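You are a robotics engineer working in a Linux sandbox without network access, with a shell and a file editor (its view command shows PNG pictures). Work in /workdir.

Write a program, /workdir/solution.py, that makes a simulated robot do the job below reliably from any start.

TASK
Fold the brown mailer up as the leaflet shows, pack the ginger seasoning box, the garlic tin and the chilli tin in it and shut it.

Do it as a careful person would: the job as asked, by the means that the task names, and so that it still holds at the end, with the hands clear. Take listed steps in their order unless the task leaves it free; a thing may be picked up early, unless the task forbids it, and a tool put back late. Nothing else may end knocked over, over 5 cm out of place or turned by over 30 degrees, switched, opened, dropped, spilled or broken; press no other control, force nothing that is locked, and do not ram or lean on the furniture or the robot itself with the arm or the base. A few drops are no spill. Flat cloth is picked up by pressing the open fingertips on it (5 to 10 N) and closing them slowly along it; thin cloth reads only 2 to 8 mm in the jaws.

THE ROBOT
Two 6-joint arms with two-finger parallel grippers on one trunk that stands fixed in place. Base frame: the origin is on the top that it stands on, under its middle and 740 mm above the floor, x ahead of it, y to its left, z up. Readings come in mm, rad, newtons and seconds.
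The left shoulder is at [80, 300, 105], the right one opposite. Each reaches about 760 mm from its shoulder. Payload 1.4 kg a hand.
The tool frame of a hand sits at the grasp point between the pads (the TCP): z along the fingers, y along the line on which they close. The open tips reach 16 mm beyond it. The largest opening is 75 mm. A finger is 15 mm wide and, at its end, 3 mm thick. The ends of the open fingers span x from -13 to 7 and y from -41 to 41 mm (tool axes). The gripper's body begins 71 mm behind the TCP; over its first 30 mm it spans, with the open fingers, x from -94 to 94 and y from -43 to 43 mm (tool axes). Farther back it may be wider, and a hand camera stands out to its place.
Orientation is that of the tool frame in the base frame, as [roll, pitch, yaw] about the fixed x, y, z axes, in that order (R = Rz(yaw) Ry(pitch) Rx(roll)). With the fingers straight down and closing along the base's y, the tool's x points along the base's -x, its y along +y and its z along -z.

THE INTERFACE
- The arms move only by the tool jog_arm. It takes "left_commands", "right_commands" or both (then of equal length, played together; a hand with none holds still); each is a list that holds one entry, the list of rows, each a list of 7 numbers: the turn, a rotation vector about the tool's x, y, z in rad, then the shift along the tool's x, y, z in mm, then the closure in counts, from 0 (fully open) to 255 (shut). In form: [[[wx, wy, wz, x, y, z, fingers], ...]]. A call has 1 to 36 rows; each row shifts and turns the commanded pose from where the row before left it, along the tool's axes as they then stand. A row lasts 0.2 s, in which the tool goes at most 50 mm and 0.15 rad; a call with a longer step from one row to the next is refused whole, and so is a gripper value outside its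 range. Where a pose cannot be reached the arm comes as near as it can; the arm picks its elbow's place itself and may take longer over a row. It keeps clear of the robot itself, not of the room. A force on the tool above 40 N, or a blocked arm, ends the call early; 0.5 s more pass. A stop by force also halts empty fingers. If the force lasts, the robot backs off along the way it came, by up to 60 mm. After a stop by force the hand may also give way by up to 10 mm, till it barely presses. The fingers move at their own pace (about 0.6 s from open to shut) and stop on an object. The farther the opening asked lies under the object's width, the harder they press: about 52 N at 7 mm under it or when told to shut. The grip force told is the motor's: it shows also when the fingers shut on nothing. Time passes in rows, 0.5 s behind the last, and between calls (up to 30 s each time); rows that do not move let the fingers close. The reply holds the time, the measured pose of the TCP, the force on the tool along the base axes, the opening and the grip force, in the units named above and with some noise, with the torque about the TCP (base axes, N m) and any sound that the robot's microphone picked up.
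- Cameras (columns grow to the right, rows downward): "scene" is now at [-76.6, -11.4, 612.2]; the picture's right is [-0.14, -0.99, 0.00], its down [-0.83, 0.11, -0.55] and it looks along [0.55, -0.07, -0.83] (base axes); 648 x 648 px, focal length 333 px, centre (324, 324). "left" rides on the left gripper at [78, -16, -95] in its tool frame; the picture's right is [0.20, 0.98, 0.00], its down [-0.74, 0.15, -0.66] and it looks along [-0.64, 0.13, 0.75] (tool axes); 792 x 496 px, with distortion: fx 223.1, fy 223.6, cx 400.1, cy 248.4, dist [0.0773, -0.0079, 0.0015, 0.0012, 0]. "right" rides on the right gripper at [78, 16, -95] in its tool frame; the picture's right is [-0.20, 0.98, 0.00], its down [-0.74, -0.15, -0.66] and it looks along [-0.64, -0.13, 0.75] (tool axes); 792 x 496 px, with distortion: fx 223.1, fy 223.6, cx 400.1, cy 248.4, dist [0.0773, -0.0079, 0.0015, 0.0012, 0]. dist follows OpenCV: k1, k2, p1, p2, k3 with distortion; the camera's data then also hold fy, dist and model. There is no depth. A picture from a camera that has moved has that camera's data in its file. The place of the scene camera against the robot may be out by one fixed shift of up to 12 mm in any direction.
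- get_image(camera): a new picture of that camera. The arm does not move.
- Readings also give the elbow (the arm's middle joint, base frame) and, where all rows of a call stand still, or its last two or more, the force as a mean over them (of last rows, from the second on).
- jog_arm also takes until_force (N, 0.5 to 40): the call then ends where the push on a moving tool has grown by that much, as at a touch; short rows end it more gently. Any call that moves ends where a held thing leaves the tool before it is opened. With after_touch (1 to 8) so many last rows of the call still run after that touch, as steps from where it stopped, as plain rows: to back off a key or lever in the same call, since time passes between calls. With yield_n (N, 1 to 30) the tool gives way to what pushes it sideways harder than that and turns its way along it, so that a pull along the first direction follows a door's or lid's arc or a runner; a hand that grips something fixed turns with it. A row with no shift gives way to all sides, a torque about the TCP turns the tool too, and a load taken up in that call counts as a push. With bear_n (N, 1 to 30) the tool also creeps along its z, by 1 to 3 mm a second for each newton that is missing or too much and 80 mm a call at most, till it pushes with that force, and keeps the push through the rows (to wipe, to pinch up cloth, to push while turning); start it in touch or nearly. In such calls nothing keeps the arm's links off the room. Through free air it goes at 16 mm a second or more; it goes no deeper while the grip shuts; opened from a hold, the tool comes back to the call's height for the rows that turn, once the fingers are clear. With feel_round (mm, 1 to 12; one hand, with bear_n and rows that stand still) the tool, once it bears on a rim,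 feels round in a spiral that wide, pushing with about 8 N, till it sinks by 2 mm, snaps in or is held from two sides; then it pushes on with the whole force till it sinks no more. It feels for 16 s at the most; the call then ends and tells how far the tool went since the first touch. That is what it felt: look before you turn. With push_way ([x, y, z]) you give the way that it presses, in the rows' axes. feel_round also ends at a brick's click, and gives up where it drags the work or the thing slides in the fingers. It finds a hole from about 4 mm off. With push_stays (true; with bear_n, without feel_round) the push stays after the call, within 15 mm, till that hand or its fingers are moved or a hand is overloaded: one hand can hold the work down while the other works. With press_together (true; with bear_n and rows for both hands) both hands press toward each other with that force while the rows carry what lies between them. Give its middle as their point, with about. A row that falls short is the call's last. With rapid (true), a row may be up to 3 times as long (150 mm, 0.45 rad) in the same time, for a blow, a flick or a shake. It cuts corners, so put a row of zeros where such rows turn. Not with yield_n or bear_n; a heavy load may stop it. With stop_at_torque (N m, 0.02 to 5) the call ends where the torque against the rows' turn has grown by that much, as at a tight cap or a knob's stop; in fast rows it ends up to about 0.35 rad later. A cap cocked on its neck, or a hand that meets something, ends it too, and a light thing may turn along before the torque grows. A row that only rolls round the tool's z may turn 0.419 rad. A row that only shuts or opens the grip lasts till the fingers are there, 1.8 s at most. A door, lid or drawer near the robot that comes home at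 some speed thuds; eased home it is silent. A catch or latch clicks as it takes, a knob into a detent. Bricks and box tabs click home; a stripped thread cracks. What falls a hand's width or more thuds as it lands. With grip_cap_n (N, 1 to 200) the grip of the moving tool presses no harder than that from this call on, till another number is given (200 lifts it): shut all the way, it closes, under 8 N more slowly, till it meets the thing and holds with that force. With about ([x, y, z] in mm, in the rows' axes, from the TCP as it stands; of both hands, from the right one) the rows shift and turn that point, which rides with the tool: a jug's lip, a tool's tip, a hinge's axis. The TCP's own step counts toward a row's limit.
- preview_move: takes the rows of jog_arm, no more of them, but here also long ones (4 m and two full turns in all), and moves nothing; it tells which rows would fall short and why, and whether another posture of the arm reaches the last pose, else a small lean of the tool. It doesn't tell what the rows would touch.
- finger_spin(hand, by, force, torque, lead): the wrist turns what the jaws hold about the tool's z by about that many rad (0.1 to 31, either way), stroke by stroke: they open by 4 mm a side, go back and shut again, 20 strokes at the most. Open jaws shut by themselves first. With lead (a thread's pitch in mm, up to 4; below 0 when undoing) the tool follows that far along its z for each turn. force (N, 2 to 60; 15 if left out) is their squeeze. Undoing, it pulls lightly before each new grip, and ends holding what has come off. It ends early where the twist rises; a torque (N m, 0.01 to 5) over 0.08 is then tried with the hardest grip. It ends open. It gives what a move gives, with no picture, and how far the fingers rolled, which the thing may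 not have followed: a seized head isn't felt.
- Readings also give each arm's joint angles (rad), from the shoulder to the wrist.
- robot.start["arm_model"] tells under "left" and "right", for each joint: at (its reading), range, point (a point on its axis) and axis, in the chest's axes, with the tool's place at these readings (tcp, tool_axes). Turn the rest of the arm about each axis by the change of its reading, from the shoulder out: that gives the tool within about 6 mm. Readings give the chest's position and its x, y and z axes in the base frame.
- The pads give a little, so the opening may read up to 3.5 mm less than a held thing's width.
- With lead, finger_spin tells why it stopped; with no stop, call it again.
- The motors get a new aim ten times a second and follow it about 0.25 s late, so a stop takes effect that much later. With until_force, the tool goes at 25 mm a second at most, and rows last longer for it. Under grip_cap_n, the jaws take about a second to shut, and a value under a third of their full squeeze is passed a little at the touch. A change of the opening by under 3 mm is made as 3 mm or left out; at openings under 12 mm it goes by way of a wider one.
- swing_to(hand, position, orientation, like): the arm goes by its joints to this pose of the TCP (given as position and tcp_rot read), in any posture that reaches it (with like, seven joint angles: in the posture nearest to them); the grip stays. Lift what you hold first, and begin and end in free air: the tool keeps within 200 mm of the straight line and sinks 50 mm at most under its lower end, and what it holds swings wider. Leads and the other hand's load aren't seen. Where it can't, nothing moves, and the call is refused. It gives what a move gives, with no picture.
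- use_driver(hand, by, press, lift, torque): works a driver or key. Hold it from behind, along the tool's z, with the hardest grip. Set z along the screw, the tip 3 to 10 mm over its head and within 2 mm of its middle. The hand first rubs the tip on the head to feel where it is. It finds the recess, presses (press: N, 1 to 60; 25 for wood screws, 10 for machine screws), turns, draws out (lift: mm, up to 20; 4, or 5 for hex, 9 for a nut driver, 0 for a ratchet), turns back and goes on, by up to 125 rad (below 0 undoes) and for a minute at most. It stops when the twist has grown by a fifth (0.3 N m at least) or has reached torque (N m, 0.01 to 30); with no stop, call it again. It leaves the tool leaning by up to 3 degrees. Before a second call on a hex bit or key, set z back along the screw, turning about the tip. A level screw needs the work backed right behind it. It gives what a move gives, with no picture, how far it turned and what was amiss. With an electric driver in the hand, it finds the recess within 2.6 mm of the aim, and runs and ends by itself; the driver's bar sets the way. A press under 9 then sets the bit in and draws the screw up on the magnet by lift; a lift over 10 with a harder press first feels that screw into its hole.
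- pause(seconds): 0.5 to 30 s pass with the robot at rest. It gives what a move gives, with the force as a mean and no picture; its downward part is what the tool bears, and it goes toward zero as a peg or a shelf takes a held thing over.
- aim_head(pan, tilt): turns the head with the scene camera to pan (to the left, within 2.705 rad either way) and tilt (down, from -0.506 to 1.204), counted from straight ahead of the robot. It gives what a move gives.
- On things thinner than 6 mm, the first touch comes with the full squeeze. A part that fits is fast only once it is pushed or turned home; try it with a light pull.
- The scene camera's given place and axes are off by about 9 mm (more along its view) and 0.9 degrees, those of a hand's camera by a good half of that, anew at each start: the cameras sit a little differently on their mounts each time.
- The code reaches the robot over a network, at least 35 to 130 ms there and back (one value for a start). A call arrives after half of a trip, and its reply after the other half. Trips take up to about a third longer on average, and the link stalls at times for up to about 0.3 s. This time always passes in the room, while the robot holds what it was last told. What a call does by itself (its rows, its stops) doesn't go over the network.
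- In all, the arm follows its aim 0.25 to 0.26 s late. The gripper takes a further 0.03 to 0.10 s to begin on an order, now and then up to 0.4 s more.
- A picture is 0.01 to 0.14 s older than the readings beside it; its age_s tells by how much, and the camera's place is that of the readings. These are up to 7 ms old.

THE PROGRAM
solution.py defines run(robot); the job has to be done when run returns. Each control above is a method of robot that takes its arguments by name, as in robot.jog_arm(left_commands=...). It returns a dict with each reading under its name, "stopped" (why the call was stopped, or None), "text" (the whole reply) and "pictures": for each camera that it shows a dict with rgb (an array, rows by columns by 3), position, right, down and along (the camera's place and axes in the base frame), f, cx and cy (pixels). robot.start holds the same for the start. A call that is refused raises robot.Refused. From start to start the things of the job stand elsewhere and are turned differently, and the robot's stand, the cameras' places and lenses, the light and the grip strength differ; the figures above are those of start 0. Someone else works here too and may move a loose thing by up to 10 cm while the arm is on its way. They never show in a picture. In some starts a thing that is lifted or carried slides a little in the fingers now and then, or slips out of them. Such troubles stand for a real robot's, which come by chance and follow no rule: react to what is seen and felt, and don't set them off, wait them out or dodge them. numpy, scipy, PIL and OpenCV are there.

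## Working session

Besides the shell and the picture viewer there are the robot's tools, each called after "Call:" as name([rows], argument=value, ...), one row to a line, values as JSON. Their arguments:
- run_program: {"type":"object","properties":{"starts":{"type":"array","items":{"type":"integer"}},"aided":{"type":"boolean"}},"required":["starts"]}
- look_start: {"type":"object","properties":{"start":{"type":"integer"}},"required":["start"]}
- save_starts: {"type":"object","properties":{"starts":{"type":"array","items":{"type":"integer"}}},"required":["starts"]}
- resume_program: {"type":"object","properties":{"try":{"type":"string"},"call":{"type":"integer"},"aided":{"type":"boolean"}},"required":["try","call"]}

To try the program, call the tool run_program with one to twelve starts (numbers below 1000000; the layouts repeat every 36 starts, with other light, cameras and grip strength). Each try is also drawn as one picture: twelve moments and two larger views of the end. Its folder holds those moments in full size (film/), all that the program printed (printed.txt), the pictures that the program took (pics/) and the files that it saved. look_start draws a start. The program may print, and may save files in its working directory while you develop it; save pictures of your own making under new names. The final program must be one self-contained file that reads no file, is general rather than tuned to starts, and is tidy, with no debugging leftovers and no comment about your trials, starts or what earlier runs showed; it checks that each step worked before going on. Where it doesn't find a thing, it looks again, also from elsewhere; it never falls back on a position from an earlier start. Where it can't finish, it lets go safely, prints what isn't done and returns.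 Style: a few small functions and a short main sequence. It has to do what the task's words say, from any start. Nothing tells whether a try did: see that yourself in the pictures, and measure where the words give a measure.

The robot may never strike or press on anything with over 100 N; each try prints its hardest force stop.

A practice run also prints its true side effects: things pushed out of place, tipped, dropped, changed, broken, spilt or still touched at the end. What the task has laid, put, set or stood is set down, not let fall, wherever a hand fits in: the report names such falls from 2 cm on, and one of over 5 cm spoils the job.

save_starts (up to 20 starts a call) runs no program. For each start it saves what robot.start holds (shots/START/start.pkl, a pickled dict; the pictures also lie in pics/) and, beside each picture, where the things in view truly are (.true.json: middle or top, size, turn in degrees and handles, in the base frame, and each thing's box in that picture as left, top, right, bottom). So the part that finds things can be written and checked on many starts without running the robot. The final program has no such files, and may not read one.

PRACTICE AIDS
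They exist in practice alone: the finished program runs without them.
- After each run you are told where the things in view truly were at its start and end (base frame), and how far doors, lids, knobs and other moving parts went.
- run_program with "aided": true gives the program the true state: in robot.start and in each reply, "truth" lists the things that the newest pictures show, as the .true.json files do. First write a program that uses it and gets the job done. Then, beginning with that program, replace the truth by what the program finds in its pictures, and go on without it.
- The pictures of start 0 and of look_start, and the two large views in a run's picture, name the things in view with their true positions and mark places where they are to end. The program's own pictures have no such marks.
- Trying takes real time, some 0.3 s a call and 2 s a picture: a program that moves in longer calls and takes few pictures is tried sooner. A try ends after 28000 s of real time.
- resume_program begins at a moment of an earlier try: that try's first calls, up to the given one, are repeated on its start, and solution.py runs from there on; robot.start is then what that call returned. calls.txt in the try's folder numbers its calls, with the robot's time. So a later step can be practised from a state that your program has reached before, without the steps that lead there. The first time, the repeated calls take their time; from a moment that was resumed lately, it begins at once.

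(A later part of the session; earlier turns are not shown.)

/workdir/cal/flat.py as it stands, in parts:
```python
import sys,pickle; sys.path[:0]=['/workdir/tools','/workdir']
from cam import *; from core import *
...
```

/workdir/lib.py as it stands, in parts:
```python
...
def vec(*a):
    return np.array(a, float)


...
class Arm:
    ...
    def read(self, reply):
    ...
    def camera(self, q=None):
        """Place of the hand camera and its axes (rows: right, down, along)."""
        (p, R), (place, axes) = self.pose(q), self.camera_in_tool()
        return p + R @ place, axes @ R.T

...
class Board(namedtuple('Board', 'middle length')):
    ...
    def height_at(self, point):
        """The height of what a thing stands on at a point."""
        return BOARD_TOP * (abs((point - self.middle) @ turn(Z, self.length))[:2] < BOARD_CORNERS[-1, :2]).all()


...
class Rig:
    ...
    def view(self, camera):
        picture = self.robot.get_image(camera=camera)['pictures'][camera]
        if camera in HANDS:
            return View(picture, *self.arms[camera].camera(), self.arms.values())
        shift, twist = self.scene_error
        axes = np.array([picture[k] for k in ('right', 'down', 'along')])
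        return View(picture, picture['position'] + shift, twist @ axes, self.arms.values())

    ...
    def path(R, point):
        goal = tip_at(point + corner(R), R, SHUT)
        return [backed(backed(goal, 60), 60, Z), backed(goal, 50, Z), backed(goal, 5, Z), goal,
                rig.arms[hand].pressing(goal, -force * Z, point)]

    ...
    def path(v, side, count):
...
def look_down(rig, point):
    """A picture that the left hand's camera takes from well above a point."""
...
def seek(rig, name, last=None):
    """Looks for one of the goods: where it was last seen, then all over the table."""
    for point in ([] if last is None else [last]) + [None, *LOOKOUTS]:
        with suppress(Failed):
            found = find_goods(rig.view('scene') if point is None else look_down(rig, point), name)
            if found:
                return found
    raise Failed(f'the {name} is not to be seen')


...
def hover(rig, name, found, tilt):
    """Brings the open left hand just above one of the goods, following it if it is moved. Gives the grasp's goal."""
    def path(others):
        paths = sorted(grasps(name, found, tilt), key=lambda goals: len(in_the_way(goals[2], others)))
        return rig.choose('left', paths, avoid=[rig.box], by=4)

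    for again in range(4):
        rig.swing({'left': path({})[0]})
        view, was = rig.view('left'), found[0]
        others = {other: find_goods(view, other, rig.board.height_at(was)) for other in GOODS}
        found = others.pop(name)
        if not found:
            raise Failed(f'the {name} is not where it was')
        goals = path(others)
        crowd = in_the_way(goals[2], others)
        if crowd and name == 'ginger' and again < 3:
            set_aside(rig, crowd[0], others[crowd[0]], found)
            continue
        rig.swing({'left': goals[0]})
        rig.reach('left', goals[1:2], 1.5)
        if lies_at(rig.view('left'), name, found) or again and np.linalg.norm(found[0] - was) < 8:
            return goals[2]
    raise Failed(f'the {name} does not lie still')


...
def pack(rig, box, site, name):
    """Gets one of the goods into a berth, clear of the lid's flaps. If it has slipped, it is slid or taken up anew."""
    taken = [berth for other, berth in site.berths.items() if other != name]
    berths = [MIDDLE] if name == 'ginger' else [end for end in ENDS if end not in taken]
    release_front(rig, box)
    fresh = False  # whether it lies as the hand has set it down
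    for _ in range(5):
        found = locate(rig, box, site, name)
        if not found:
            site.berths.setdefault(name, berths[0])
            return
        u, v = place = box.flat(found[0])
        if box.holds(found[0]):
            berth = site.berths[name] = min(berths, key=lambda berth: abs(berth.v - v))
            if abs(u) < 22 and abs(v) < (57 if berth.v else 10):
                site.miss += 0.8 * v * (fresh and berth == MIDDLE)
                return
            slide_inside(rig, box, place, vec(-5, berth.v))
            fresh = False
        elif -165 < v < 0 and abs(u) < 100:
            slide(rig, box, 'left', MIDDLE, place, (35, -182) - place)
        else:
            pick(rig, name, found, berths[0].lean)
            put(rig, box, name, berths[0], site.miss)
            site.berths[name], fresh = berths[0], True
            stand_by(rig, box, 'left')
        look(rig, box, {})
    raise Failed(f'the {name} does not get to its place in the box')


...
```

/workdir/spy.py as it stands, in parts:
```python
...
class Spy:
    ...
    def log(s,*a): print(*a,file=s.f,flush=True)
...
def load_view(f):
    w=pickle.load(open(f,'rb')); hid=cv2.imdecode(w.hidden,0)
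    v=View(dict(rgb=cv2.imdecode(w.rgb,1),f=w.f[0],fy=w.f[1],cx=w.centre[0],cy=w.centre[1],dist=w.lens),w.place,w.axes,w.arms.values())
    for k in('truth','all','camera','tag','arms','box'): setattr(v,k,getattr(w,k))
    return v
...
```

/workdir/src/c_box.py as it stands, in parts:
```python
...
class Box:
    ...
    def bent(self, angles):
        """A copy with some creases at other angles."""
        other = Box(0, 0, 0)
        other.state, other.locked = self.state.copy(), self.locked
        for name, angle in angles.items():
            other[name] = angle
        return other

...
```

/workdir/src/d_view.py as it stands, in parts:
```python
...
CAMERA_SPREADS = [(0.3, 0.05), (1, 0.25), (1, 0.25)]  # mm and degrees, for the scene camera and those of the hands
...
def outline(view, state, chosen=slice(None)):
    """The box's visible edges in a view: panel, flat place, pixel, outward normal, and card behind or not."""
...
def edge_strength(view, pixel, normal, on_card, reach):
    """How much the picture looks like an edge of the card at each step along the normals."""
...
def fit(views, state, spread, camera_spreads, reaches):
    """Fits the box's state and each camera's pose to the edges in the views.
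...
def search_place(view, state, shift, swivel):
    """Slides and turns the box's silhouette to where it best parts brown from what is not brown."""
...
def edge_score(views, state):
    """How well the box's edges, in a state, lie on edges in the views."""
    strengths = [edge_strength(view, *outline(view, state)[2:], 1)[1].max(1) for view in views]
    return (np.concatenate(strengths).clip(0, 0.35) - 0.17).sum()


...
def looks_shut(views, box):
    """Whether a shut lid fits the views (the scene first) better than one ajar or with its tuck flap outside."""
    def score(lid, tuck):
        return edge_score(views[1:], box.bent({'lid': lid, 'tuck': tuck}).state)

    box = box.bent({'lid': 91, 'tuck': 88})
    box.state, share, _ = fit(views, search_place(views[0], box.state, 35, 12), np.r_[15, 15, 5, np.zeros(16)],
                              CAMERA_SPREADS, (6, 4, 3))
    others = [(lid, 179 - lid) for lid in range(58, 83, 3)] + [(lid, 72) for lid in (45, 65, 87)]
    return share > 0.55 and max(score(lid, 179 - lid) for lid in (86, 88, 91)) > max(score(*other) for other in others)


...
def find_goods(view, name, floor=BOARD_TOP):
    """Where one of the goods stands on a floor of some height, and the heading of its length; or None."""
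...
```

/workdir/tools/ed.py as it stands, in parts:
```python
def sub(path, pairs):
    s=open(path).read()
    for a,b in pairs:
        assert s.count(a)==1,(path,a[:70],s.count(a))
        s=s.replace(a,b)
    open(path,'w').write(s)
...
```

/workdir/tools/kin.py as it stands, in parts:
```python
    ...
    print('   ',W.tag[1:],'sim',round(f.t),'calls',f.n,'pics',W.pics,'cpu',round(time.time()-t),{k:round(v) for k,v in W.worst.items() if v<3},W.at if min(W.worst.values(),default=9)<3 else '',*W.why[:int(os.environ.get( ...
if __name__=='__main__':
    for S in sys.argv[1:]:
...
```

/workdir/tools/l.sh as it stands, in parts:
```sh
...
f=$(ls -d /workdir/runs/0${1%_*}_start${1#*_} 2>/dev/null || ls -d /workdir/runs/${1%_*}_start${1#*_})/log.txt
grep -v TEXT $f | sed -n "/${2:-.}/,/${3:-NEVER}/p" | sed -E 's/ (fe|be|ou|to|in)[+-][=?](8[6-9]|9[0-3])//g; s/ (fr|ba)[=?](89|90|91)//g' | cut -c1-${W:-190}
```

```bash
cd /workdir; sed -n 1,102p src/d_view.py; ls runs/054_start139/v | awk -F. '$1>560' | tr '\n' ' '; ls runs/053_start131/v | tail -12 | tr '\n' ' '; grep "LOOK\|PRINT" runs/053_start131/log.txt runs/053_start139/log.txt | sed -E 's/ (fe|be|ou|to|in)[+-][=?](8[6-9]|9[0-3])//g; s/ (fr|ba)[=?](89|90|91)//g' | grep "li=" | cut -c6-150 | tail -12
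```

```text
# ---------------------------------------------------------------- seeing

FINGER = np.array([(8, -1, 18), (8, 5, 18), (-15, -1, 10), (9, 1, -70), (9, 28, -70), (9, 27, -50),
                   (-70, 1, -55), (-70, 27, -55)], float)
BODY = np.array([(x, y, z) for x in (-90, 8) for y in (-50, 50) for z in (-110, -60)], float)
MAST = np.array([(-z / 4, 0, z, 55 if z < 40 else 30) for z in range(0, 400, 25)], float)
CAMERA_SPREADS = [(0.3, 0.05), (1, 0.25), (1, 0.25)]  # mm and degrees, for the scene camera and those of the hands


class View:
    """A picture with its camera's pose, and a mask of what the robot itself hides in it."""

    def __init__(self, picture, place, axes, arms=()):
        self.rgb, self.place, self.axes = picture['rgb'], place, axes
        self.f = vec(picture['f'], picture.get('fy', picture['f']))
        self.centre = vec(picture['cx'], picture['cy'])
        self.lens = picture.get('dist', np.zeros(5))
        smooth = cv2.GaussianBlur(self.rgb.astype(np.float32), (0, 0), 0.7)
        self.light = np.log(smooth.sum(2) + 30)
        smooth += 0.03 * np.maximum(smooth - 200, 0) ** 2  # gives glaring card its colour back
        brown = smooth[..., 0] - smooth[..., 2]
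        self.brown = brown / max(np.percentile(brown, 95), 25)
        self.hidden = np.zeros(self.rgb.shape[:2], np.uint8)
        self.hide(np.vstack([MAST] + [arm.balls(arm.q, arm.gap) * (1, 1, 1, 1.1) for arm in arms]), arms)

    def project(self, points, place=None, axes=None):
        local = (points - (self.place if place is None else place)) @ (self.axes if axes is None else axes).T
        x, y = (local[..., i] / np.maximum(local[..., 2], 1e-3) for i in (0, 1))
        k1, k2, p1, p2, _ = self.lens
        r2 = np.minimum(x * x + y * y, 5.0)
        k = 1 + k1 * r2 + k2 * r2 * r2
        return np.stack([x * k + 2 * p1 * x * y + p2 * (r2 + 2 * x * x),
                         y * k + p1 * (r2 + 2 * y * y) + 2 * p2 * x * y], -1).clip(-9, 9) * self.f + self.centre

    def hide(self, balls, arms):
        shapes = [vec(*middle) + radius * unit(np.array([(x, y, z) for x in (-1, 0, 1) for y in (-1, 0, 1)
                                                   for z in (-1, 0, 1)], float))
                  for *middle, radius in balls if np.linalg.norm(self.place - middle) > 150]
        for arm in arms:
            p, R = arm.pose()
            shapes += [p + part @ R.T for part in
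                       (BODY, *((FINGER + Y * arm.gap / 2) * (1, s, 1) for s in (1, -1)))]
        for corners in shapes:
            if ((corners - self.place) @ self.axes[2]).min() > 5:
                cv2.fillConvexPoly(self.hidden, cv2.convexHull(np.int32(self.project(corners))), 1)
        self.hidden = cv2.dilate(self.hidden, np.ones((7, 7)))

    def shows(self, points, pixels):
        inside = ((pixels > 3) & (pixels < vec(*self.hidden.shape[::-1]) - 4)).all(-1)
        return (inside & ((points - self.place) @ self.axes[2] > 20)
                & (self.sample(self.hidden, pixels, 0) == 0))

    @staticmethod
    def sample(image, pixels, order=1):
        return map_coordinates(image, [pixels[..., 1], pixels[..., 0]], order=order, mode='nearest')


def outline(view, state, chosen=slice(None)):
    """The box's visible edges in a view: panel, flat place, pixel, outward normal, and card behind or not."""
    poses = Rs, ts = panel_poses(state)
    panel, crease = EDGE_PANEL[chosen], EDGE_CREASE[chosen]
    R = Rs[panel]
    place, tangent, normal = (np.einsum('nij,nj->ni', R, a[chosen])
                              for a in (EDGE_PLACE, EDGE_TANGENT, EDGE_NORMAL))
    place += ts[panel]
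    sight = unit(view.place - place)
    facing, side = (sight * R[:, :, 2]).sum(1), (sight * normal).sum(1)
    flat = EDGE_PLACE[chosen] - Z * (CARD / 2 * np.sign(facing * side))[:, None]
    edge = np.einsum('nij,nj->ni', R, flat) + ts[panel]
    across = unit(np.cross(tangent, sight))
    across *= np.sign((across * normal).sum(1, keepdims=True) + 1e-9)
    pixel = view.project(edge)
    along = unit(view.project(edge + 0.5 * tangent) - pixel)[:, ::-1] * (1, -1)
    along *= np.sign(((view.project(edge + 0.5 * across) - pixel) * along).sum(1, keepdims=True) + 1e-9)
    distance = np.linalg.norm(view.place - place, axis=1)
    beyond = card_along(poses, view.place, edge + 2.5 * across, panel)
    seen = (view.shows(edge, pixel) & ((card_along(poses, view.place, edge - across, panel) - 1) * distance > -4)
            & (abs(beyond - 1) * distance > 6) & (abs((tangent * sight).sum(1)) < 0.95)
            & (~crease | (state[2 + panel] > 30)))
    return panel[seen], flat[seen], pixel[seen], along[seen], np.isfinite(beyond)[seen]


def edge_strength(view, pixel, normal, on_card, reach):
    """How much the picture looks like an edge of the card at each step along the normals."""
    steps = np.arange(-reach - 1, reach + 1.01, 0.5)
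    at = pixel[:, None] + steps[:, None] * normal[:, None]
    brown, light = view.sample(view.brown, at), view.sample(view.light, at)
    strength = np.where(on_card[:, None], 2 * abs(light[:, :-4] - light[:, 4:]), brown[:, :-4] - brown[:, 4:])
    return steps[2:-2], strength * (view.sample(view.hidden, at[:, 2:-2], 0) == 0)


def match_edges(view, state, reach):
    """Visible edge points with the pixel at which the picture shows them, and how many were looked for."""
    panel, flat, pixel, normal, on_card = outline(view, state)
    steps, strength = edge_strength(view, pixel, normal, on_card, reach)
    best = np.clip((strength * np.exp(-0.8 * (steps / reach) ** 2)).argmax(1), 1, len(steps) - 2)
    a, b, c = (strength[np.arange(len(best)), best + k] for k in (-1, 0, 1))
    offset = steps[best] + 0.5 * np.clip(0.5 * (a - c) / (a - 2 * b + c - 1e-6), -1, 1)
    found = b > 0.12
    return panel[found], flat[found], (pixel + offset[:, None] * normal)[found], normal[found], len(found)


0561.pkl 0562.pkl 0577.pkl 0578.pkl 0584.pkl 0585.pkl 0586.pkl 0577.pkl 0578.pkl 0579.pkl 0580.pkl 0581.pkl 0582.pkl 0588.pkl 0589.pkl 0590.pkl 0596.pkl 0597.pkl 0598.pkl 053_start139/log.txt:#667 t=1022 LOOK s25 0.34 d(69,12,-1) fr:86/90 ba:97/91 li:96/4 tu:60/68 ou+:78/90 be-:97/90 | T(167,15,2)191 li=4 tu=68 wi+
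053_start139/log.txt:#667 t=1022 PRINT Trouble at shut - the mailer does not look as it should | T(167,15,2)191 li=4 tu=68 wi+=92 wi-=96
053_start139/log.txt:#673 t=1034 LOOK s25 0.53 d(68,12,-1) fr:84/90 li:94/4 ou+:78/90 be-:97/90 | T(167,15,2)191 li=4 tu=68 wi+=92 wi-=96
053_start139/log.txt:#674 t=1034 LOOK s120 0.53 d(67,12,-1) fr:84/90 li:94/4 ou+:78/90 be-:98/90 | T(167,15,2)191 li=4 tu=68 wi+=92 wi-=96
053_start139/log.txt:#675 t=1034 LOOK s25 0.50 d(66,11,0) fr:73/90 ba:95/91 li:107/4 tu:57/68 ou+:79/90 be-:98/90 | T(167,15,2)191 li=4 tu=68 wi+
053_start139/log.txt:#684 t=1049 LOOK s25 0.51 d(67,13,0) li:95/4 ou+:79/90 be-:98/90 | T(167,15,2)191 li=4 tu=68 wi+=92 wi-=96
053_start139/log.txt:#685 t=1049 LOOK s120 0.52 d(66,12,0) fr:84/90 li:96/4 ou+:80/90 be-:98/90 | T(167,15,2)191 li=4 tu=68 wi+=92 wi-=96
053_start139/log.txt:#686 t=1049 LOOK s25 0.51 d(62,13,-1) fr:91/90 ba:92/91 li:103/4 ou+:79/90 be-:98/90 | T(167,15,2)191 li=4 tu=68 wi+=92 wi-=
053_start139/log.txt:#694 t=1057 LOOK s25 0.34 d(66,12,0) li:98/4 ou+:78/90 be-:98/90 | T(167,15,2)191 li=4 tu=68 wi+=92 wi-=96
053_start139/log.txt:#697 t=1057 LOOK s120 0.35 d(66,12,0) li:98/4 ou+:78/90 be-:98/90 | T(167,15,2)191 li=4 tu=68 wi+=92 wi-=96
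053_start139/log.txt:#700 t=1057 LOOK s25 0.36 d(65,13,-1) fr:87/90 ba:94/91 li:92/4 ou+:77/90 be-:98/90 | T(167,15,2)191 li=4 tu=68 wi+=92 wi-=9
053_start139/log.txt:#700 t=1057 PRINT Trouble at shut - the mailer does not look as it should | T(167,15,2)191 li=4 tu=68 wi+=92 wi-=96
```

```bash
cd /workdir; cat > /tmp/shut_test.py <<'E'
import sys,os,glob,re; sys.path.insert(0,'/workdir'); os.chdir('/tmp/x')
from spy import *
from multiprocessing import Pool
def cases():
    out=[('/workdir/runs/054_start139',586,'neg')]+[('/workdir/runs/053_start131',n,'neg') for n in (579,582,590,598)]
    for d in sorted(glob.glob('/workdir/runs/05[0-8]_start*')):
        if not os.path.exists(d+'/log.txt'): continue
        for m in re.finditer(r'#(\d+) FIND looks_shut\s+(\w+)',open(d+'/log.txt').read()):
            out.append((d,int(m[1]),m[2]))
    return out
def sil(views,state):
    tot=[]
    for v in views:
        _,_,pixel,normal,on=outline(v,state)
        tot.append(edge_strength(v,pixel[~on],normal[~on],on[~on],1)[1].max(1))
    s=np.concatenate(tot).clip(0,0.35)
    return s.mean()/0.35*100
def one(c):
    d,n,res=c
    try: views=[load_view(f'{d}/v/{k:04d}.pkl') for k in (n-2,n-1,n)]
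    except Exception as e: return f'{c} {e}'
    box=views[0].box.bent({'lid':91,'tuck':88}); t=views[-1].truth
    T=box.bent({}); T.state=t.copy()
    box.state,share,_=fit(views,search_place(views[0],box.state,35,12),np.r_[15,15,5,np.zeros(16)],CAMERA_SPREADS,(6,4,3))
    sc=lambda l,tk: sil(views[1:],box.bent({'lid':l,'tuck':tk}).state)
    good=[sc(l,179-l) for l in (86,88,91)]
    oth=[(l,179-l) for l in range(58,83,3)]
    bad=[sc(*o) for o in oth]
    out=[sc(l,72) for l in (45,65,87)]
    es=lambda l,tk: edge_score(views[1:],box.bent({'lid':l,'tuck':tk}).state)
    return f"{d[-12:]} {n} {res:5} {[v.camera[0] for v in views]} true {T['lid']:.0f}/{T['tuck']:.0f} sh {share:.2f} good {np.int32(good)} ajar {np.int32(bad)} out {np.int32(out)} {max(es(l,179-l) for l in (86,88,91))-es(87,72):.0f}".replace("'",'')
if __name__=='__main__':
    for r in Pool(2).map(one,cases()): print(r)
E
python3 /tmp/shut_test.py
```

```text
054_start139 586 neg   [s, l, r] true 80/98 sh 0.78 good [93 87 87] ajar [87 88 90 91 86 90 95 98 99] out [78 72 69] 16
053_start131 579 neg   [s, l, s] true 28/84 sh 0.01 good [2 2 2] ajar [2 2 2 2 2 2 2 2 2] out [2 2 2] 5
053_start131 582 neg   [l, s, l] true 28/84 sh 0.00 good [1 1 2] ajar [2 2 2 2 2 2 2 2 2] out [2 2 2] 2
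053_start131 590 neg   [s, s, s] true 12/76 sh 0.00 good [3 3 3] ajar [3 3 3 3 3 3 3 3 3] out [3 3 3] 3
053_start131 598 neg   [s, s, s] true 12/76 sh 0.00 good [2 2 2] ajar [2 2 2 2 2 2 2 2 2] out [3 2 2] 11
055_start108 638 True  [s, l, r] true 91/88 sh 0.80 good [88 87 89] ajar [81 82 83 80 80 81 80 82 85] out [70 62 64] 23
055_start146 657 False [s, l, r] true 91/88 sh 0.75 good [87 88 88] ajar [78 79 76 77 74 75 76 78 81] out [67 59 67] 19
055_start146 694 True  [s, l, r] true 91/88 sh 0.73 good [82 83 82] ajar [72 72 74 71 69 70 71 73 76] out [63 57 64] 14
055_start151 733 True  [s, l, r] true 91/88 sh 0.77 good [93 93 93] ajar [84 84 86 83 82 81 83 85 87] out [73 64 72] 18
055_start156 605 True  [s, l, r] true 91/88 sh 0.69 good [68 69 69] ajar [58 59 60 60 59 56 58 60 64] out [48 52 65] 5
055_start157 752 True  [s, l, r] true 91/88 sh 0.90 good [95 95 95] ajar [85 87 88 87 82 83 85 87 91] out [73 66 71] 20
055_start160 598 True  [s, l, r] true 91/88 sh 0.80 good [98 98 97] ajar [88 89 91 92 85 87 88 91 94] out [76 70 74] 19
055_start161 585 True  [s, l, r] true 91/88 sh 0.85 good [93 92 90] ajar [83 85 87 88 85 82 84 85 89] out [73 65 69] 23
055_start162 586 True  [s, l, r] true 91/88 sh 0.80 good [87 86 84] ajar [80 82 84 84 81 81 82 82 84] out [72 64 63] 22
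055_start164 554 True  [s, l, r] true 91/88 sh 0.88 good [95 95 94] ajar [84 87 88 89 84 83 85 87 90] out [74 67 72] 19
055_start165 541 True  [s, l, r] true 91/88 sh 0.81 good [97 97 97] ajar [87 89 91 92 89 86 87 89 92] out [77 70 74] 19
056_start160 626 True  [s, l, r] true 91/88 sh 0.84 good [98 98 96] ajar [88 89 91 92 85 87 88 90 94] out [77 70 74] 19
056_start167 567 True  [s, l, r] true 91/88 sh 0.85 good [92 93 92] ajar [83 84 86 85 81 81 82 84 88] out [70 65 69] 22
056_start169 539 True  [s, l, r] true 91/88 sh 0.78 good [98 98 98] ajar [88 90 92 92 89 86 88 90 93] out [77 70 74] 20
056_start170 597 True  [s, l, r] true 91/88 sh 0.81 good [94 94 93] ajar [84 85 87 79 80 82 83 85 88] out [72 65 70] 24
056_start172 615 True  [s, l, r] true 91/88 sh 0.82 good [87 87 85] ajar [76 77 79 79 73 75 76 78 82] out [66 61 68] 15
056_start173 583 True  [s, l, r] true 91/88 sh 0.77 good [90 89 87] ajar [81 83 84 85 81 79 81 82 85] out [71 64 66] 23
056_start174 577 True  [s, l, r] true 91/88 sh 0.68 good [88 86 83] ajar [79 80 81 82 79 76 78 80 83] out [68 60 64] 20
058_start146 694 True  [s, l, r] true 91/88 sh 0.77 good [88 88 88] ajar [77 78 80 81 74 75 77 79 81] out [68 61 67] 19
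058_start157 631 True  [s, l, r] true 91/88 sh 0.89 good [95 95 94] ajar [84 85 87 88 81 83 85 87 90] out [73 66 71] 21
058_start158 710 False [s, l, r] true 90/90 sh 0.87 good [91 91 88] ajar [80 82 84 80 78 80 81 83 86] out [70 63 68] 16
058_start158 745 False [s, l, r] true 91/88 sh 0.78 good [80 81 82] ajar [75 77 79 75 73 75 76 76 78] out [65 59 59] 20
058_start158 781 False [s, l, r] true 92/88 sh 0.82 good [86 85 86] ajar [79 80 82 80 77 79 80 81 83] out [69 62 63] 19
058_start158 817 True  [s, l, r] true 92/88 sh 0.84 good [91 90 87] ajar [81 82 84 82 79 80 82 83 86] out [70 63 67] 20
058_start177 588 True  [s, l, r] true 91/88 sh 0.78 good [96 96 96] ajar [85 87 89 90 90 84 85 88 91] out [73 67 73] 26
058_start184 583 True  [s, l, r] true 91/88 sh 0.80 good [97 97 96] ajar [87 88 90 91 87 85 86 89 92] out [76 69 74] 22
058_start185 575 True  [s, l, r] true 91/88 sh 0.89 good [99 99 99] ajar [89 91 93 93 89 88 89 92 95] out [78 71 75] 22
058_start188 648 True  [s, l, r] true 91/88 sh 0.81 good [88 87 86] ajar [83 84 86 86 83 81 82 84 87] out [71 64 64] 22
058_start189 614 True  [s, l, r] true 91/88 sh 0.87 good [98 98 98] ajar [88 89 91 92 88 86 88 90 93] out [77 69 74] 20
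058_start213 551 True  [s, l, r] true 91/88 sh 0.84 good [99 99 99] ajar [90 91 93 94 90 88 90 92 95] out [78 73 77] 24
058_start220 555 True  [s, l, r] true 91/88 sh 0.74 good [92 93 92] ajar [84 86 87 84 81 82 84 86 85] out [72 66 71] 24
```

```bash
cd /workdir; sed -n 272,328p src/d_view.py; grep -n "class Board" -B2 -A22 src/c_box.py; grep -n "GOODS =" -B6 -A10 src/c_box.py; W=150 tools/l.sh 58_158 'MARK pack_garlic' 'MARK fold_flaps' | grep -v "LOOK" | head -60
```

```text
def find_goods(view, name, floor=BOARD_TOP):
    """Where one of the goods stands on a floor of some height, and the heading of its length; or None."""
    goods, step = GOODS[name], 2.0
    points, colours, seen = table_map(view, floor + 12, step, ((-80, 470), (-400, 760)))
    border, found = cv2.dilate(np.uint8(~seen), np.ones((3, 3))), []
    for least in (0.17, 0.25, 0.35, 0.5):
        for contour in patches(tinted(colours, goods.tones, least) & seen, 7):
            hull = cv2.convexHull(contour)[:, 0]
            if len(hull) > 3 and border[hull[:, 1], hull[:, 0]].mean() < 0.1:
                middle, sides, angle = cv2.minAreaRect(np.float32(points[hull[:, 1], hull[:, 0], :2]))
                fill = cv2.contourArea(contour) * step ** 2 / max(sides[0] * sides[1], 1)
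                misfit = abs(vec(*sorted(sides)) - 3 - (goods.width, goods.length)).max() + 25 * max(0.8 - fill, 0)
                found.append((misfit, *middle, angle + 90 * (sides[1] > sides[0])))
    if found and min(found)[0] < 14:
        _, x, y, angle = min(found)
        return vec(x, y, floor), angle
    return None


def lies_at(view, name, found):
    """Whether one of the goods, which the fingers may hide in part, still lies where it was found."""
    again = find_goods(view, name, found[0][2])
    if again:
        return np.linalg.norm(again[0] - found[0]) < 8
    points, colours, seen = table_map(view, found[0][2] + 12, 2.0, found[0][:2, None] + (-80, 80))
    off = beyond(points, name, found)[tinted(colours, GOODS[name].tones, 0.3) & seen]
    return np.sum(off <= 0) > 60 + 5 * np.sum((off > 9) & (off < 35))


def find_packed(view, box, name):
    """Where one of the goods shows between the box's walls, and the heading of the box; or None."""
    goods, step = GOODS[name], 2.0
    points, colours, seen = table_map(view, 18, step, box.middle[:2, None] + (-120, 120))
    mask = tinted(colours, goods.tones + vec(-1.5, 0), goods.saturation) & seen & box.holds(points)
    for patch in map(cv2.moments, patches(mask, 5)):
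        if patch['m00'] * step ** 2 > 0.35 * goods.width * goods.length:
            return points[0, 0] * (1, 1, 0) + step * vec(patch['m01'], patch['m10'], 0) / patch['m00'], box.state[2]
    return None


def find_board(view, near):
    """The middle of the white board near a point and the heading of its length, by its edges; or None."""
    points, colours, seen = table_map(view, BOARD_TOP, 3.0, near[:2, None] + (-300, 300))
    plain = cv2.erode(np.float32(seen & (np.ptp(colours, axis=-1) < 0.4 * colours.max(-1))), np.ones((5, 5)))
    slopes = np.float32(np.gradient(cv2.GaussianBlur(np.log(colours.min(-1) + 10), (0, 0), 1)))
    slopes *= plain / (np.hypot(*slopes) + 0.03)
    found = []
    for degrees in range(0, 180, 2):
        corners = cv2.convexHull(np.int32(((BOARD_CORNERS @ turn(Z, degrees).T)[:, 1::-1] / 3 + 55) * 16))
        shape = cv2.fillConvexPoly(np.zeros((111, 111), np.uint8), corners, 255, cv2.LINE_AA, 4)
        rim = np.float32(np.gradient(shape / 255))
        score = sum(cv2.filter2D(a, -1, b, borderType=cv2.BORDER_CONSTANT) for a, b in zip(slopes, rim))
        score *= (np.linalg.norm(points - near, axis=-1) < 130) / np.hypot(*rim).sum()
        found.append((score.max(), score.argmax(), degrees))
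    score, index, degrees = max(found)
    return Board(points.reshape(-1, 3)[index], degrees) if score > 0.38 else None
142-
143-
144:class Board(namedtuple('Board', 'middle length')):
145-    """The board that the goods stand on: the middle of its top, and the heading of its length."""
146-
147-    def cloud(self):
148-        """Points all over it, and over the strip that the goods take up."""
149-        flat = [(along, across, 18 * (abs(along) < 120 and abs(across) < 45))
150-                for along in np.linspace(-140, 140, 29) for across in np.linspace(-65, 65, 13)]
151-        return self.middle + flat @ turn(Z, self.length).T
152-
153-    @property
154-    def right_end(self):
155-        return self.cloud()[:, 1].min()
156-
157-    def height_at(self, point):
158-        """The height of what a thing stands on at a point."""
159-        return BOARD_TOP * (abs((point - self.middle) @ turn(Z, self.length))[:2] < BOARD_CORNERS[-1, :2]).all()
160-
161-
162-def beyond(points, name, found):
163-    """How far points lie outside the outline of one of the goods, found at a place and with a heading."""
164-    goods = GOODS[name]
165-    radius = goods.width / 2 * (goods.length == goods.width)
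166-    flat = abs((points - found[0]) @ turn(Z, found[1]))[..., :2] - vec(goods.length, goods.width) / 2 + radius
2-# Flat coordinates in mm: u toward the front wall, v along it, origin in the middle of the base.
3-
4-CARD = 3.0
5-BOARD_TOP = 8.0
6-BOARD_CORNERS = np.array([(along, across, 0) for along in (-140, 140) for across in (-65, 65)], float)
7-Goods = namedtuple('Goods', 'width length tones saturation')
8:GOODS = {'ginger': Goods(48, 85, (72, 190), 0.2),
9-         'garlic': Goods(50, 50, (53.5, 82), 0.65),
10-         'chilli': Goods(50, 50, (-10, 31), 0.6)}
11-# A place along the box for one of the goods, with the lean and the camera's side of the hand that sets it there.
12-Berth = namedtuple('Berth', 'v lean side')
13-MIDDLE, ENDS = Berth(0, 22, 0), [Berth(48, 22, -90), Berth(-48, 15, -90)]
14-
15-
16-def mirrored(half):
17-    return half + [(u, -v) for u, v in half[::-1]]
18-
#412 t=666 MARK pack_garlic | T(284,-37,2)182 li?-4 wi-=-5
#413 FIND find_packed garlic None gi(289,-34,12)2 ga(315,261,17)-86 ch(404,268,17)-86 B(315,261,4)-86
#417 FIND find_goods garlic ('(312,266,8)', 135) gi(289,-34,12)2 ga(315,261,17)-86 ch(404,268,17)-86 B(315,261,4)-86
#420 hover L(312,267,87) e(0,1,1) F(2,-1,1) g75  | T(284,-37,2)182 li?-4 wi-=-5
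#421 FIND find_goods ginger None gi(289,-34,12)2 ga(315,261,17)-86 ch(404,268,17)-86 B(315,261,4)-86
#421 FIND find_goods garlic ('(310,264,8)', 180) gi(289,-34,12)2 ga(315,261,17)-86 ch(404,268,17)-86 B(315,261,4)-86
#421 FIND find_goods chilli ('(397,271,8)', 166) gi(289,-34,12)2 ga(315,261,17)-86 ch(404,268,17)-86 B(315,261,4)-86
#424 hover L(311,264,87) e(1,0,1) F(0,0,1) g75  | T(284,-37,2)182 li?-4 wi-=-5
#425 hover L(310,264,41) e(0,0,0) F(0,0,1) g75  | T(284,-37,2)182 li?-4 wi-=-5
#426 FIND find_goods garlic ('(309,262,8)', 180) gi(289,-34,12)2 ga(315,261,17)-86 ch(404,268,17)-86 B(315,261,4)-86
#426 FIND lies_at  True gi(289,-34,12)2 ga(315,261,17)-86 ch(404,268,17)-86 B(315,261,4)-86
#427 pick L(309,263,12) e(-1,-1,0) F(0,-1,1) g75  | T(284,-37,2)182 li?-4 wi-=-5
#428 pick L(311,264,12) e(1,-1,-1) F(-1,1,0) g49  | T(284,-37,2)182 li?-4 wi-=-5
#429 pick L(313,264,42) e(2,0,1) F(0,-1,-2) g49  | T(284,-37,2)182 li?-4 wi-=-5
#429 t=681 RESULT pick None gi(289,-34,12)2 ga(317,262,46)-86t1 ch(404,268,17)-86 B(315,261,4)-86 | T(284,-37,2)182 li?-4 wi-=-5
#432 put L(281,137,43) e(0,0,0) F(-2,1,0) g49  | T(284,-37,2)181 li=-4 wi-=-5
#433 put L(288,-96,87) e(2,-1,-1) F(-1,3,-1) g49  | T(284,-37,2)181 li=-4 wi-?-5
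#434 put L(287,-93,43) e(1,1,0) F(0,0,1) g49  | T(284,-37,2)181 li=-4 wi-?-5
#435 put L(287,-84,12) e(1,2,-1) F(2,-3,0) g49  | T(284,-37,2)181 li=-4 wi-?-5
#436 put L(286,-86,12) e(0,0,-1) F(1,-2,-1) g49  | T(284,-37,2)181 li=-4 wi-?-5
#437 put L(287,-86,10) e(1,0,2) F(1,-1,9) g49  | T(284,-37,2)181 li=-4 wi-?-5
#438 put L(287,-87,7) e(1,-1,-1) F(-2,3,-1) g57  | T(284,-37,2)181 li=-4 wi-?-5
#439 put L(282,136,94) e(1,-1,1) F(2,-1,1) g57  | T(284,-37,2)181 li=-4 wi-=-5
#439 t=699 RESULT put None gi(289,-34,12)2 ga(285,-90,12)-167 ch(404,268,17)-86 B(315,261,4)-86 | T(284,-37,2)181 li=-4 wi-=-5
#444 FIND find_packed garlic ('(288,-88,0)', 181) gi(289,-34,12)2 ga(285,-90,12)-167 ch(404,268,17)-86 B(315,261,4)-86
#444 t=701 MARK pack_chilli | T(284,-37,2)181 li?-4 wi-=-5
#445 FIND find_packed chilli None gi(289,-34,12)2 ga(285,-90,12)-167 ch(404,268,17)-86 B(315,261,4)-86
#449 FIND find_goods chilli ('(397,271,8)', 180) gi(289,-34,12)2 ga(285,-90,12)-167 ch(404,268,17)-86 B(315,261,4)-86
#452 hover L(398,272,85) e(1,1,0) F(-1,0,0) g75  | T(284,-37,2)181 li?-4 wi-=-5
#453 FIND find_goods ginger None gi(289,-34,12)2 ga(285,-90,12)-167 ch(404,268,17)-86 B(315,261,4)-86
#453 FIND find_goods garlic None gi(289,-34,12)2 ga(285,-90,12)-167 ch(404,268,17)-86 B(315,261,4)-86
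#453 FIND find_goods chilli ('(401,271,8)', 180) gi(289,-34,12)2 ga(285,-90,12)-167 ch(404,268,17)-86 B(315,261,4)-86
#456 hover L(401,273,85) e(0,1,0) F(-2,0,-1) g75  | T(284,-37,2)181 li=-4 wi-=-5
#457 hover L(402,273,41) e(1,2,0) F(-1,0,1) g75  | T(284,-37,2)181 li=-4 wi-=-5
#458 hover L(401,271,38) e(0,0,-3) F(2,0,1) g75  | T(284,-37,2)181 li=-4 wi-=-5
#459 hover L(403,272,40) e(2,1,-1) F(1,0,-2) g75  | T(284,-37,2)181 li=-4 wi-=-5
#460 hover L(403,271,42) e(2,0,1) F(2,0,1) g75  | T(284,-37,2)181 li=-4 wi-=-5
#461 FIND find_goods chilli ('(400,269,8)', 180) gi(289,-34,12)2 ga(285,-90,12)-167 ch(404,268,17)-86 B(315,261,4)-86
#461 FIND lies_at  True gi(289,-34,12)2 ga(285,-90,12)-167 ch(404,268,17)-86 B(315,261,4)-86
#462 pick L(400,271,16) e(-1,0,4) F(0,0,1) g75  | T(284,-37,2)181 li=-4 wi-=-5
#463 pick L(401,271,13) e(0,0,1) F(0,0,1) g75  | T(284,-37,2)181 li=-4 wi-=-5
#464 pick L(400,270,10) e(-1,-1,-1) F(0,0,1) g49  | T(284,-37,2)181 li=-4 wi-=-5
#465 pick L(403,270,40) e(2,-1,0) F(0,0,-2) g49  | T(284,-37,2)181 li=-4 wi-=-5
#465 t=720 RESULT pick None gi(289,-34,12)2 ga(285,-90,12)-167 ch(407,269,45)-86 B(315,261,4)-86 | T(284,-37,2)181 li=-4 wi-=-5
#469 pack_chilli L(279,137,42) e(-1,-1,0) F(-2,0,0) g49  | T(284,-37,2)181 li=-4 wi-=-5
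#470 pack_chilli L(280,98,8) e(-1,0,0) F(0,0,2) g49  | T(286,-37,2)180 li=-5 wi-=-5
#471 pack_chilli L(281,98,8) e(-1,0,-1) F(1,-1,1) g58  | T(286,-37,2)180 li=-5 wi-=-5
#472 pack_chilli L(282,98,92) e(0,-1,0) F(0,-1,-1) g58  | T(286,-37,2)180 li=-5 wi-=-5
#472 t=731 PROVOKED chilli gi(291,-34,12)1 ga(286,-90,12)-169 ch(278,93,9)-170 B(315,261,4)-86 | T(286,-37,2)180 li=-5 wi-=-5
#472 t=731 PRINT Trouble at pack chilli - provoked | T(286,-37,2)180 li=-5 wi-=-5
#475 withdraw L(282,109,161) e(1,0,0) F(-2,0,-2) g75  | T(286,-37,2)180 li=-5 wi-=-5
#479 free_hands L(310,301,287) e(-1,1,-2) F(0,1,-2) g75 R(310,-300,289) e(-1,0,0) F(-1,0,-2) g75  | T(286,-37,2)180 li=-5 wi-=-5
#481 FIND find_packed chilli None gi(291,-34,12)1 ga(286,-90,12)-169 ch(278,93,9)-170 B(315,261,4)-86
#485 FIND find_goods chilli ('(270,107,8)', 90) gi(291,-34,12)1 ga(286,-90,12)-169 ch(278,93,9)-170 B(315,261,4)-86
#487 slide L(286,138,92) e(0,0,0) F(0,0,1) g0  | T(286,-37,2)180 li=-5 wi-=-5
#488 slide L(270,106,90) e(0,-1,0) F(-1,1,-1) g0  | T(286,-37,2)180 li=-5 wi-=-5
#489 slide L(269,107,46) e(-1,0,-1) F(0,0,1) g0  | T(286,-37,2)180 li=-5 wi-=-5
#490 slide L(269,107,14) e(-1,0,0) F(-1,1,6) g0  | T(286,-37,2)180 li=-5 wi-=-5
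#491 slide L(268,108,12) e(5,-3,4) F(-1,0,19) g0  | T(286,-37,2)180 li=-5 wi-=-5
#492 slide L(235,160,5) e(-1,-1,-1) F(0,1,1) g0  | T(286,-37,2)180 li=-5 wi-=-5
```

```bash
cd /workdir; grep -n "FIND find_packed.* None\|FIND find_goods" runs/058_start158/log.txt runs/058_start189/log.txt | grep -v "ginger None\|garlic None\|chilli None.*xx" | grep -E "ch\([0-9]+,[0-9-]+,9\)|ga\([0-9]+,[0-9-]+,9\)|gi\([0-9]+,[0-9-]+,9\)" | cut -c10-170; cat > /tmp/t2.py <<'E'
import sys,os,glob,re; sys.path.insert(0,'/workdir'); os.chdir('/tmp/x')
from spy import *
for d in glob.glob('/workdir/runs/05[3-8]_start*'):
    if not os.path.exists(d+'/log.txt'): continue
    for m in re.finditer(r'#(\d+) FIND (find_packed|find_goods) (\w+) (.*)',open(d+'/log.txt').read()):
        name=m[3]; t=re.search(name[:2]+r'\((-?\d+),(-?\d+),(-?\d+)\)',m[4].split(') gi')[-1] if 0 else m[4])
        if not t or not 7<int(t[3])<11: continue
        v=load_view(f'{d}/v/{int(m[1]):04d}.pkl')
        f0,f8=find_goods(v,name,0),find_goods(v,name)
        T=vec(int(t[1]),int(t[2]))
        print(d[-12:],m[1],v.camera,name,T,'floor0',f0 and np.int32(f0[0][:2]-T),'floor8',f8 and np.int32(f8[0][:2]-T))
E
python3 /tmp/t2.py | sort | head -50; grep -n "self.board" src/e_rig.py | head -3
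```

```text
start158/log.txt:262:#481 FIND find_packed chilli None gi(291,-34,12)1 ga(286,-90,12)-169 ch(278,93,9)-170 B(315,261,4)-86
start158/log.txt:263:#485 FIND find_goods chilli ('(270,107,8)', 90) gi(291,-34,12)1 ga(286,-90,12)-169 ch(278,93,9)-170 B(315,261,4)-86
start158/log.txt:276:#501 FIND find_packed chilli None gi(291,-34,12)1 ga(286,-90,12)-169 ch(274,101,9)178 B(315,261,4)-86
start158/log.txt:277:#505 FIND find_goods chilli ('(266,115,8)', 90) gi(291,-34,12)1 ga(286,-90,12)-169 ch(274,101,9)178 B(315,261,4)-86
start158/log.txt:290:#521 FIND find_packed chilli None gi(291,-34,12)1 ga(286,-90,12)-169 ch(268,108,9)172 B(315,261,4)-86
start158/log.txt:291:#525 FIND find_goods chilli ('(261,120,8)', 90) gi(291,-34,12)1 ga(286,-90,12)-169 ch(268,108,9)172 B(315,261,4)-86
start158/log.txt:304:#543 FIND find_packed chilli None gi(291,-34,12)1 ga(286,-90,12)-169 ch(262,123,9)-179 B(315,261,4)-86
start158/log.txt:305:#547 FIND find_goods chilli None gi(291,-34,12)1 ga(286,-90,12)-169 ch(262,123,9)-179 B(315,261,4)-86
start158/log.txt:306:#548 FIND find_goods chilli ('(258,121,8)', 180) gi(291,-34,12)1 ga(286,-90,12)-169 ch(262,123,9)-179 B(315,261,4)-86
start158/log.txt:319:#564 FIND find_packed chilli None gi(291,-34,12)1 ga(286,-90,12)-169 ch(258,145,9)-180 B(315,261,4)-86
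start158/log.txt:320:#568 FIND find_goods chilli None gi(291,-34,12)1 ga(286,-90,12)-169 ch(258,145,9)-180 B(315,261,4)-86
start158/log.txt:321:#569 FIND find_goods chilli ('(254,144,8)', 180) gi(291,-34,12)1 ga(286,-90,12)-169 ch(258,145,9)-180 B(315,261,4)-86
start158/log.txt:325:#573 FIND find_goods chilli ('(256,147,0)', 180) gi(291,-34,12)1 ga(286,-90,12)-169 ch(258,145,9)-180 B(315,261,4)-86
start158/log.txt:328:#578 FIND find_goods chilli ('(257,148,0)', 135) gi(291,-34,12)1 ga(286,-90,12)-169 ch(258,145,9)-180 B(315,261,4)-86
start189/log.txt:234:#425 FIND find_goods garlic ('(265,130,8)', 9) gi(276,3,12)-1 ga(269,131,9)-46 ch(81,511,17)114 B(163,548,4)114
start189/log.txt:249:#448 FIND find_goods garlic ('(250,180,8)', 156) gi(276,3,12)-1 ga(253,182,9)-47 ch(81,511,17)114 B(163,548,4)114
start189/log.txt:252:#452 FIND find_goods garlic ('(255,179,0)', 180) gi(276,3,12)-1 ga(253,182,9)-47 ch(81,511,17)114 B(163,548,4)114
start189/log.txt:253:#452 FIND find_goods chilli None gi(276,3,12)-1 ga(253,182,9)-47 ch(81,511,17)114 B(163,548,4)114
start189/log.txt:256:#457 FIND find_goods garlic ('(255,179,0)', 180) gi(276,3,12)-1 ga(253,182,9)-47 ch(81,511,17)114 B(163,548,4)114
053_start108 651 left ginger [271.  86.] floor0 None floor8 None
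053_start108 652 scene ginger [271.  86.] floor0 [-4  0] floor8 [-7  0]
053_start108 664 left ginger [271.  86.] floor0 None floor8 [-8 11]
053_start108 676 left ginger [271.  86.] floor0 [-2  5] floor8 [-7 11]
053_start108 688 left ginger [271.  86.] floor0 [-2  6] floor8 [-5 11]
054_start147 380 scene ginger [313. 410.] floor0 [-2 -1] floor8 [-8 -6]
054_start147 384 left ginger [313. 410.] floor0 None floor8 None
054_start147 385 scene ginger [313. 410.] floor0 [-3 -1] floor8 [-8 -6]
054_start147 389 left ginger [313. 410.] floor0 [-2  3] floor8 [-7 -1]
054_start147 396 left ginger [313. 410.] floor0 [-3  2] floor8 [-10  -3]
054_start147 458 scene garlic [309. 214.] floor0 [-1  0] floor8 [-6 -2]
054_start147 462 left garlic [309. 214.] floor0 None floor8 None
054_start147 463 scene garlic [309. 214.] floor0 [0 0] floor8 [-6 -1]
054_start147 467 left garlic [309. 214.] floor0 [0 2] floor8 [-7  3]
054_start147 474 left garlic [309. 214.] floor0 [-2  1] floor8 [-11   2]
055_start151 426 scene garlic [333. 390.] floor0 [ 3 -1] floor8 [-2 -6]
055_start151 430 left garlic [333. 390.] floor0 None floor8 None
055_start151 431 scene garlic [333. 390.] floor0 [3 0] floor8 [-2 -5]
055_start151 435 left garlic [333. 390.] floor0 [2 5] floor8 [-4  2]
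055_start151 443 left garlic [333. 390.] floor0 [2 4] floor8 [-5  2]
055_start157 439 scene chilli [286. 120.] floor0 [0 7] floor8 [-4  5]
055_start157 443 left chilli [286. 120.] floor0 None floor8 None
055_start157 444 scene chilli [286. 120.] floor0 [-1  7] floor8 [-5  5]
055_start157 457 scene chilli [284. 123.] floor0 [0 6] floor8 [-4  3]
055_start157 461 left chilli [284. 123.] floor0 None floor8 None
055_start157 462 scene chilli [284. 123.] floor0 [0 6] floor8 [-4  4]
055_start157 475 scene chilli [284. 123.] floor0 [0 6] floor8 [-6  3]
055_start157 479 left chilli [284. 123.] floor0 None floor8 None
055_start157 480 scene chilli [284. 123.] floor0 [0 6] floor8 [-4  4]
055_start157 492 scene chilli [282. 123.] floor0 [0 6] floor8 [-4  4]
055_start157 496 left chilli [282. 123.] floor0 None floor8 None
055_start157 497 scene chilli [282. 123.] floor0 [0 6] floor8 [-4  4]
055_start157 509 scene chilli [280. 126.] floor0 [0 3] floor8 [-5  2]
055_start157 513 left chilli [280. 126.] floor0 None floor8 None
055_start157 514 scene chilli [280. 126.] floor0 [0 4] floor8 [-4  2]
055_start157 532 scene chilli [280. 126.] floor0 [-1  4] floor8 [-5  2]
055_start157 536 left chilli [280. 126.] floor0 None floor8 None
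055_start157 537 scene chilli [280. 126.] floor0 [0 3] floor8 [-5  2]
055_start157 549 scene chilli [280. 126.] floor0 [0 4] floor8 [-6  2]
055_start157 553 left chilli [280. 126.] floor0 None floor8 None
055_start157 554 scene chilli [280. 126.] floor0 [0 4] floor8 [-5  2]
055_start157 567 scene chilli [272. 138.] floor0 [0 0] floor8 [-4 -2]
055_start157 571 left chilli [272. 138.] floor0 None floor8 None
055_start157 572 scene chilli [272. 138.] floor0 [0 1] floor8 [-4 -2]
055_start157 585 scene chilli [272. 138.] floor0 [0 1] floor8 [-6 -1]
055_start157 589 left chilli [272. 138.] floor0 None floor8 None
055_start157 590 scene chilli [272. 138.] floor0 [0 0] floor8 [-4 -2]
055_start157 602 scene chilli [254. 173.] floor0 [0 0] floor8 [-6 -2]
055_start157 606 left chilli [254. 173.] floor0 None floor8 None
055_start157 607 scene chilli [254. 173.] floor0 [-1  0] floor8 [-6 -2]
24:        self.box = self.board = None
121:        gaps = np.minimum(20, self.gaps(hand, [(arm.aim, arm.opening), *plan], (self.box, self.board)))
170:        return (min(room) > margin and min(self.gaps(hand, plan, avoid or [self.board])) > by
```

```bash
cd /workdir; cat > /tmp/e1.py <<'E'
import sys; sys.path.insert(0,'/workdir/tools')
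from ed import *
sub('/workdir/src/d_view.py',[
('''    """Whether a shut lid fits the views (the scene first) better than one ajar or with its tuck flap outside."""
    def score(lid, tuck):
        return edge_score(views[1:], box.bent({'lid': lid, 'tuck': tuck}).state)
''','''    """Whether a shut box's silhouette fits the views (the scene first) as well as one ajar or with its flap out."""
    def score(lid, tuck):
        edges = [outline(view, box.bent({'lid': lid, 'tuck': tuck}).state)[2:] for view in views[1:]]
        strengths = [edge_strength(view, *edge, 1)[1].max(1)[~edge[2]] for view, edge in zip(views[1:], edges)]
        return np.concatenate(strengths).clip(0, 0.35).mean() / 0.35
'''),
('''    others = [(lid, 179 - lid) for lid in range(58, 83, 3)] + [(lid, 72) for lid in (45, 65, 87)]
    return share > 0.55 and max(score(lid, 179 - lid) for lid in (86, 88, 91)) > max(score(*other) for other in others)
''','''    shut = [(lid, 179 - lid) for lid in (86, 88, 91)]
    others = [(lid, 179 - lid) for lid in range(58, 83, 3)] + [(lid, 72) for lid in (45, 65, 87)]
    return share > 0.55 and max(score(*angles) for angles in shut) + 0.02 > max(score(*angles) for angles in others)
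''')])
sub('/workdir/src/f_skills.py',[
('''            found = find_goods(rig.view('scene') if point is None else look_down(rig, point), name)
            if found:
                return found
''','''            view = rig.view('scene') if point is None else look_down(rig, point)
            found = find_goods(view, name)
            if found:
                on_table = rig.board and not rig.board.height_at(found[0])
                return on_table and find_goods(view, name, 0) or found
''')])
sub('/workdir/src/g_main.py',[
('''    fresh = False  # whether it lies as the hand has set it down
    for _ in range(5):''','''    fresh = False  # whether it lies as the hand has set it down
    for _ in range(7):'''),
('''    for again in range(4):
        try:
            if again:
                free_hands''','''    for again in range(5):
        try:
            if again:
                free_hands''')])
E
python3 /tmp/e1.py && python3 tools/build.py && cat > /tmp/t3.py <<'E'
import sys,os,glob,re; sys.path.insert(0,'/workdir'); os.chdir('/tmp/x')
from spy import *
import lib
out=[('/workdir/runs/054_start139',586)]+[('/workdir/runs/053_start131',n) for n in (579,582)]
for d in sorted(glob.glob('/workdir/runs/05[0-8]_start*')):
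    if os.path.exists(d+'/log.txt'): out+=[(d,int(m[1])) for m in re.finditer(r'#(\d+) FIND looks_shut',open(d+'/log.txt').read())]
print([int(bool(lib.looks_shut((vs:=[load_view(f'{d}/v/{k:04d}.pkl') for k in (n-2,n-1,n)]),vs[0].box))) for d,n in out])
E
python3 /tmp/t3.py; cat tools/kall.sh; time SLIP=1 tools/kall.sh 0 11 2>&1 | tail -14 | cut -c1-160
```

```text
[0, 0, 0, 1, 1, 1, 1, 1, 1, 1, 1, 1, 1, 1, 1, 1, 1, 1, 1, 1, 1, 1, 1, 1, 1, 1, 1, 1, 1, 1, 1, 1, 1, 1]
#!/bin/bash
# kall.sh FIRST LAST : kinematic dry runs, failures and near misses only
cd /workdir; (python3 tools/kin.py $(seq $1 2 $2) > /tmp/k1 2>&1 &  python3 tools/kin.py $(seq $(($1+1)) 2 $2) > /tmp/k2 2>&1; wait)
cat /tmp/k1 /tmp/k2 | paste - - | sed -E 's/The mailer is folded.*shut.\s+\(\)/ok/; s/sim [0-9]+ calls.*cpu [0-9]+//' | grep -vE '^[0-9]+ ok +\{\} *$' | cut -c1-${W:-330}; echo "ok: $(cat /tmp/k1 /tmp/k2 | grep -c 'is folded')"
4 ok  {('roll_over', 'both'): 3, ('latch_side', 'both'): -1} (271,54,59)(219,-87,42)
ok: 12
real	1m36.255s
user	3m0.617s
sys	0m0.137s
```

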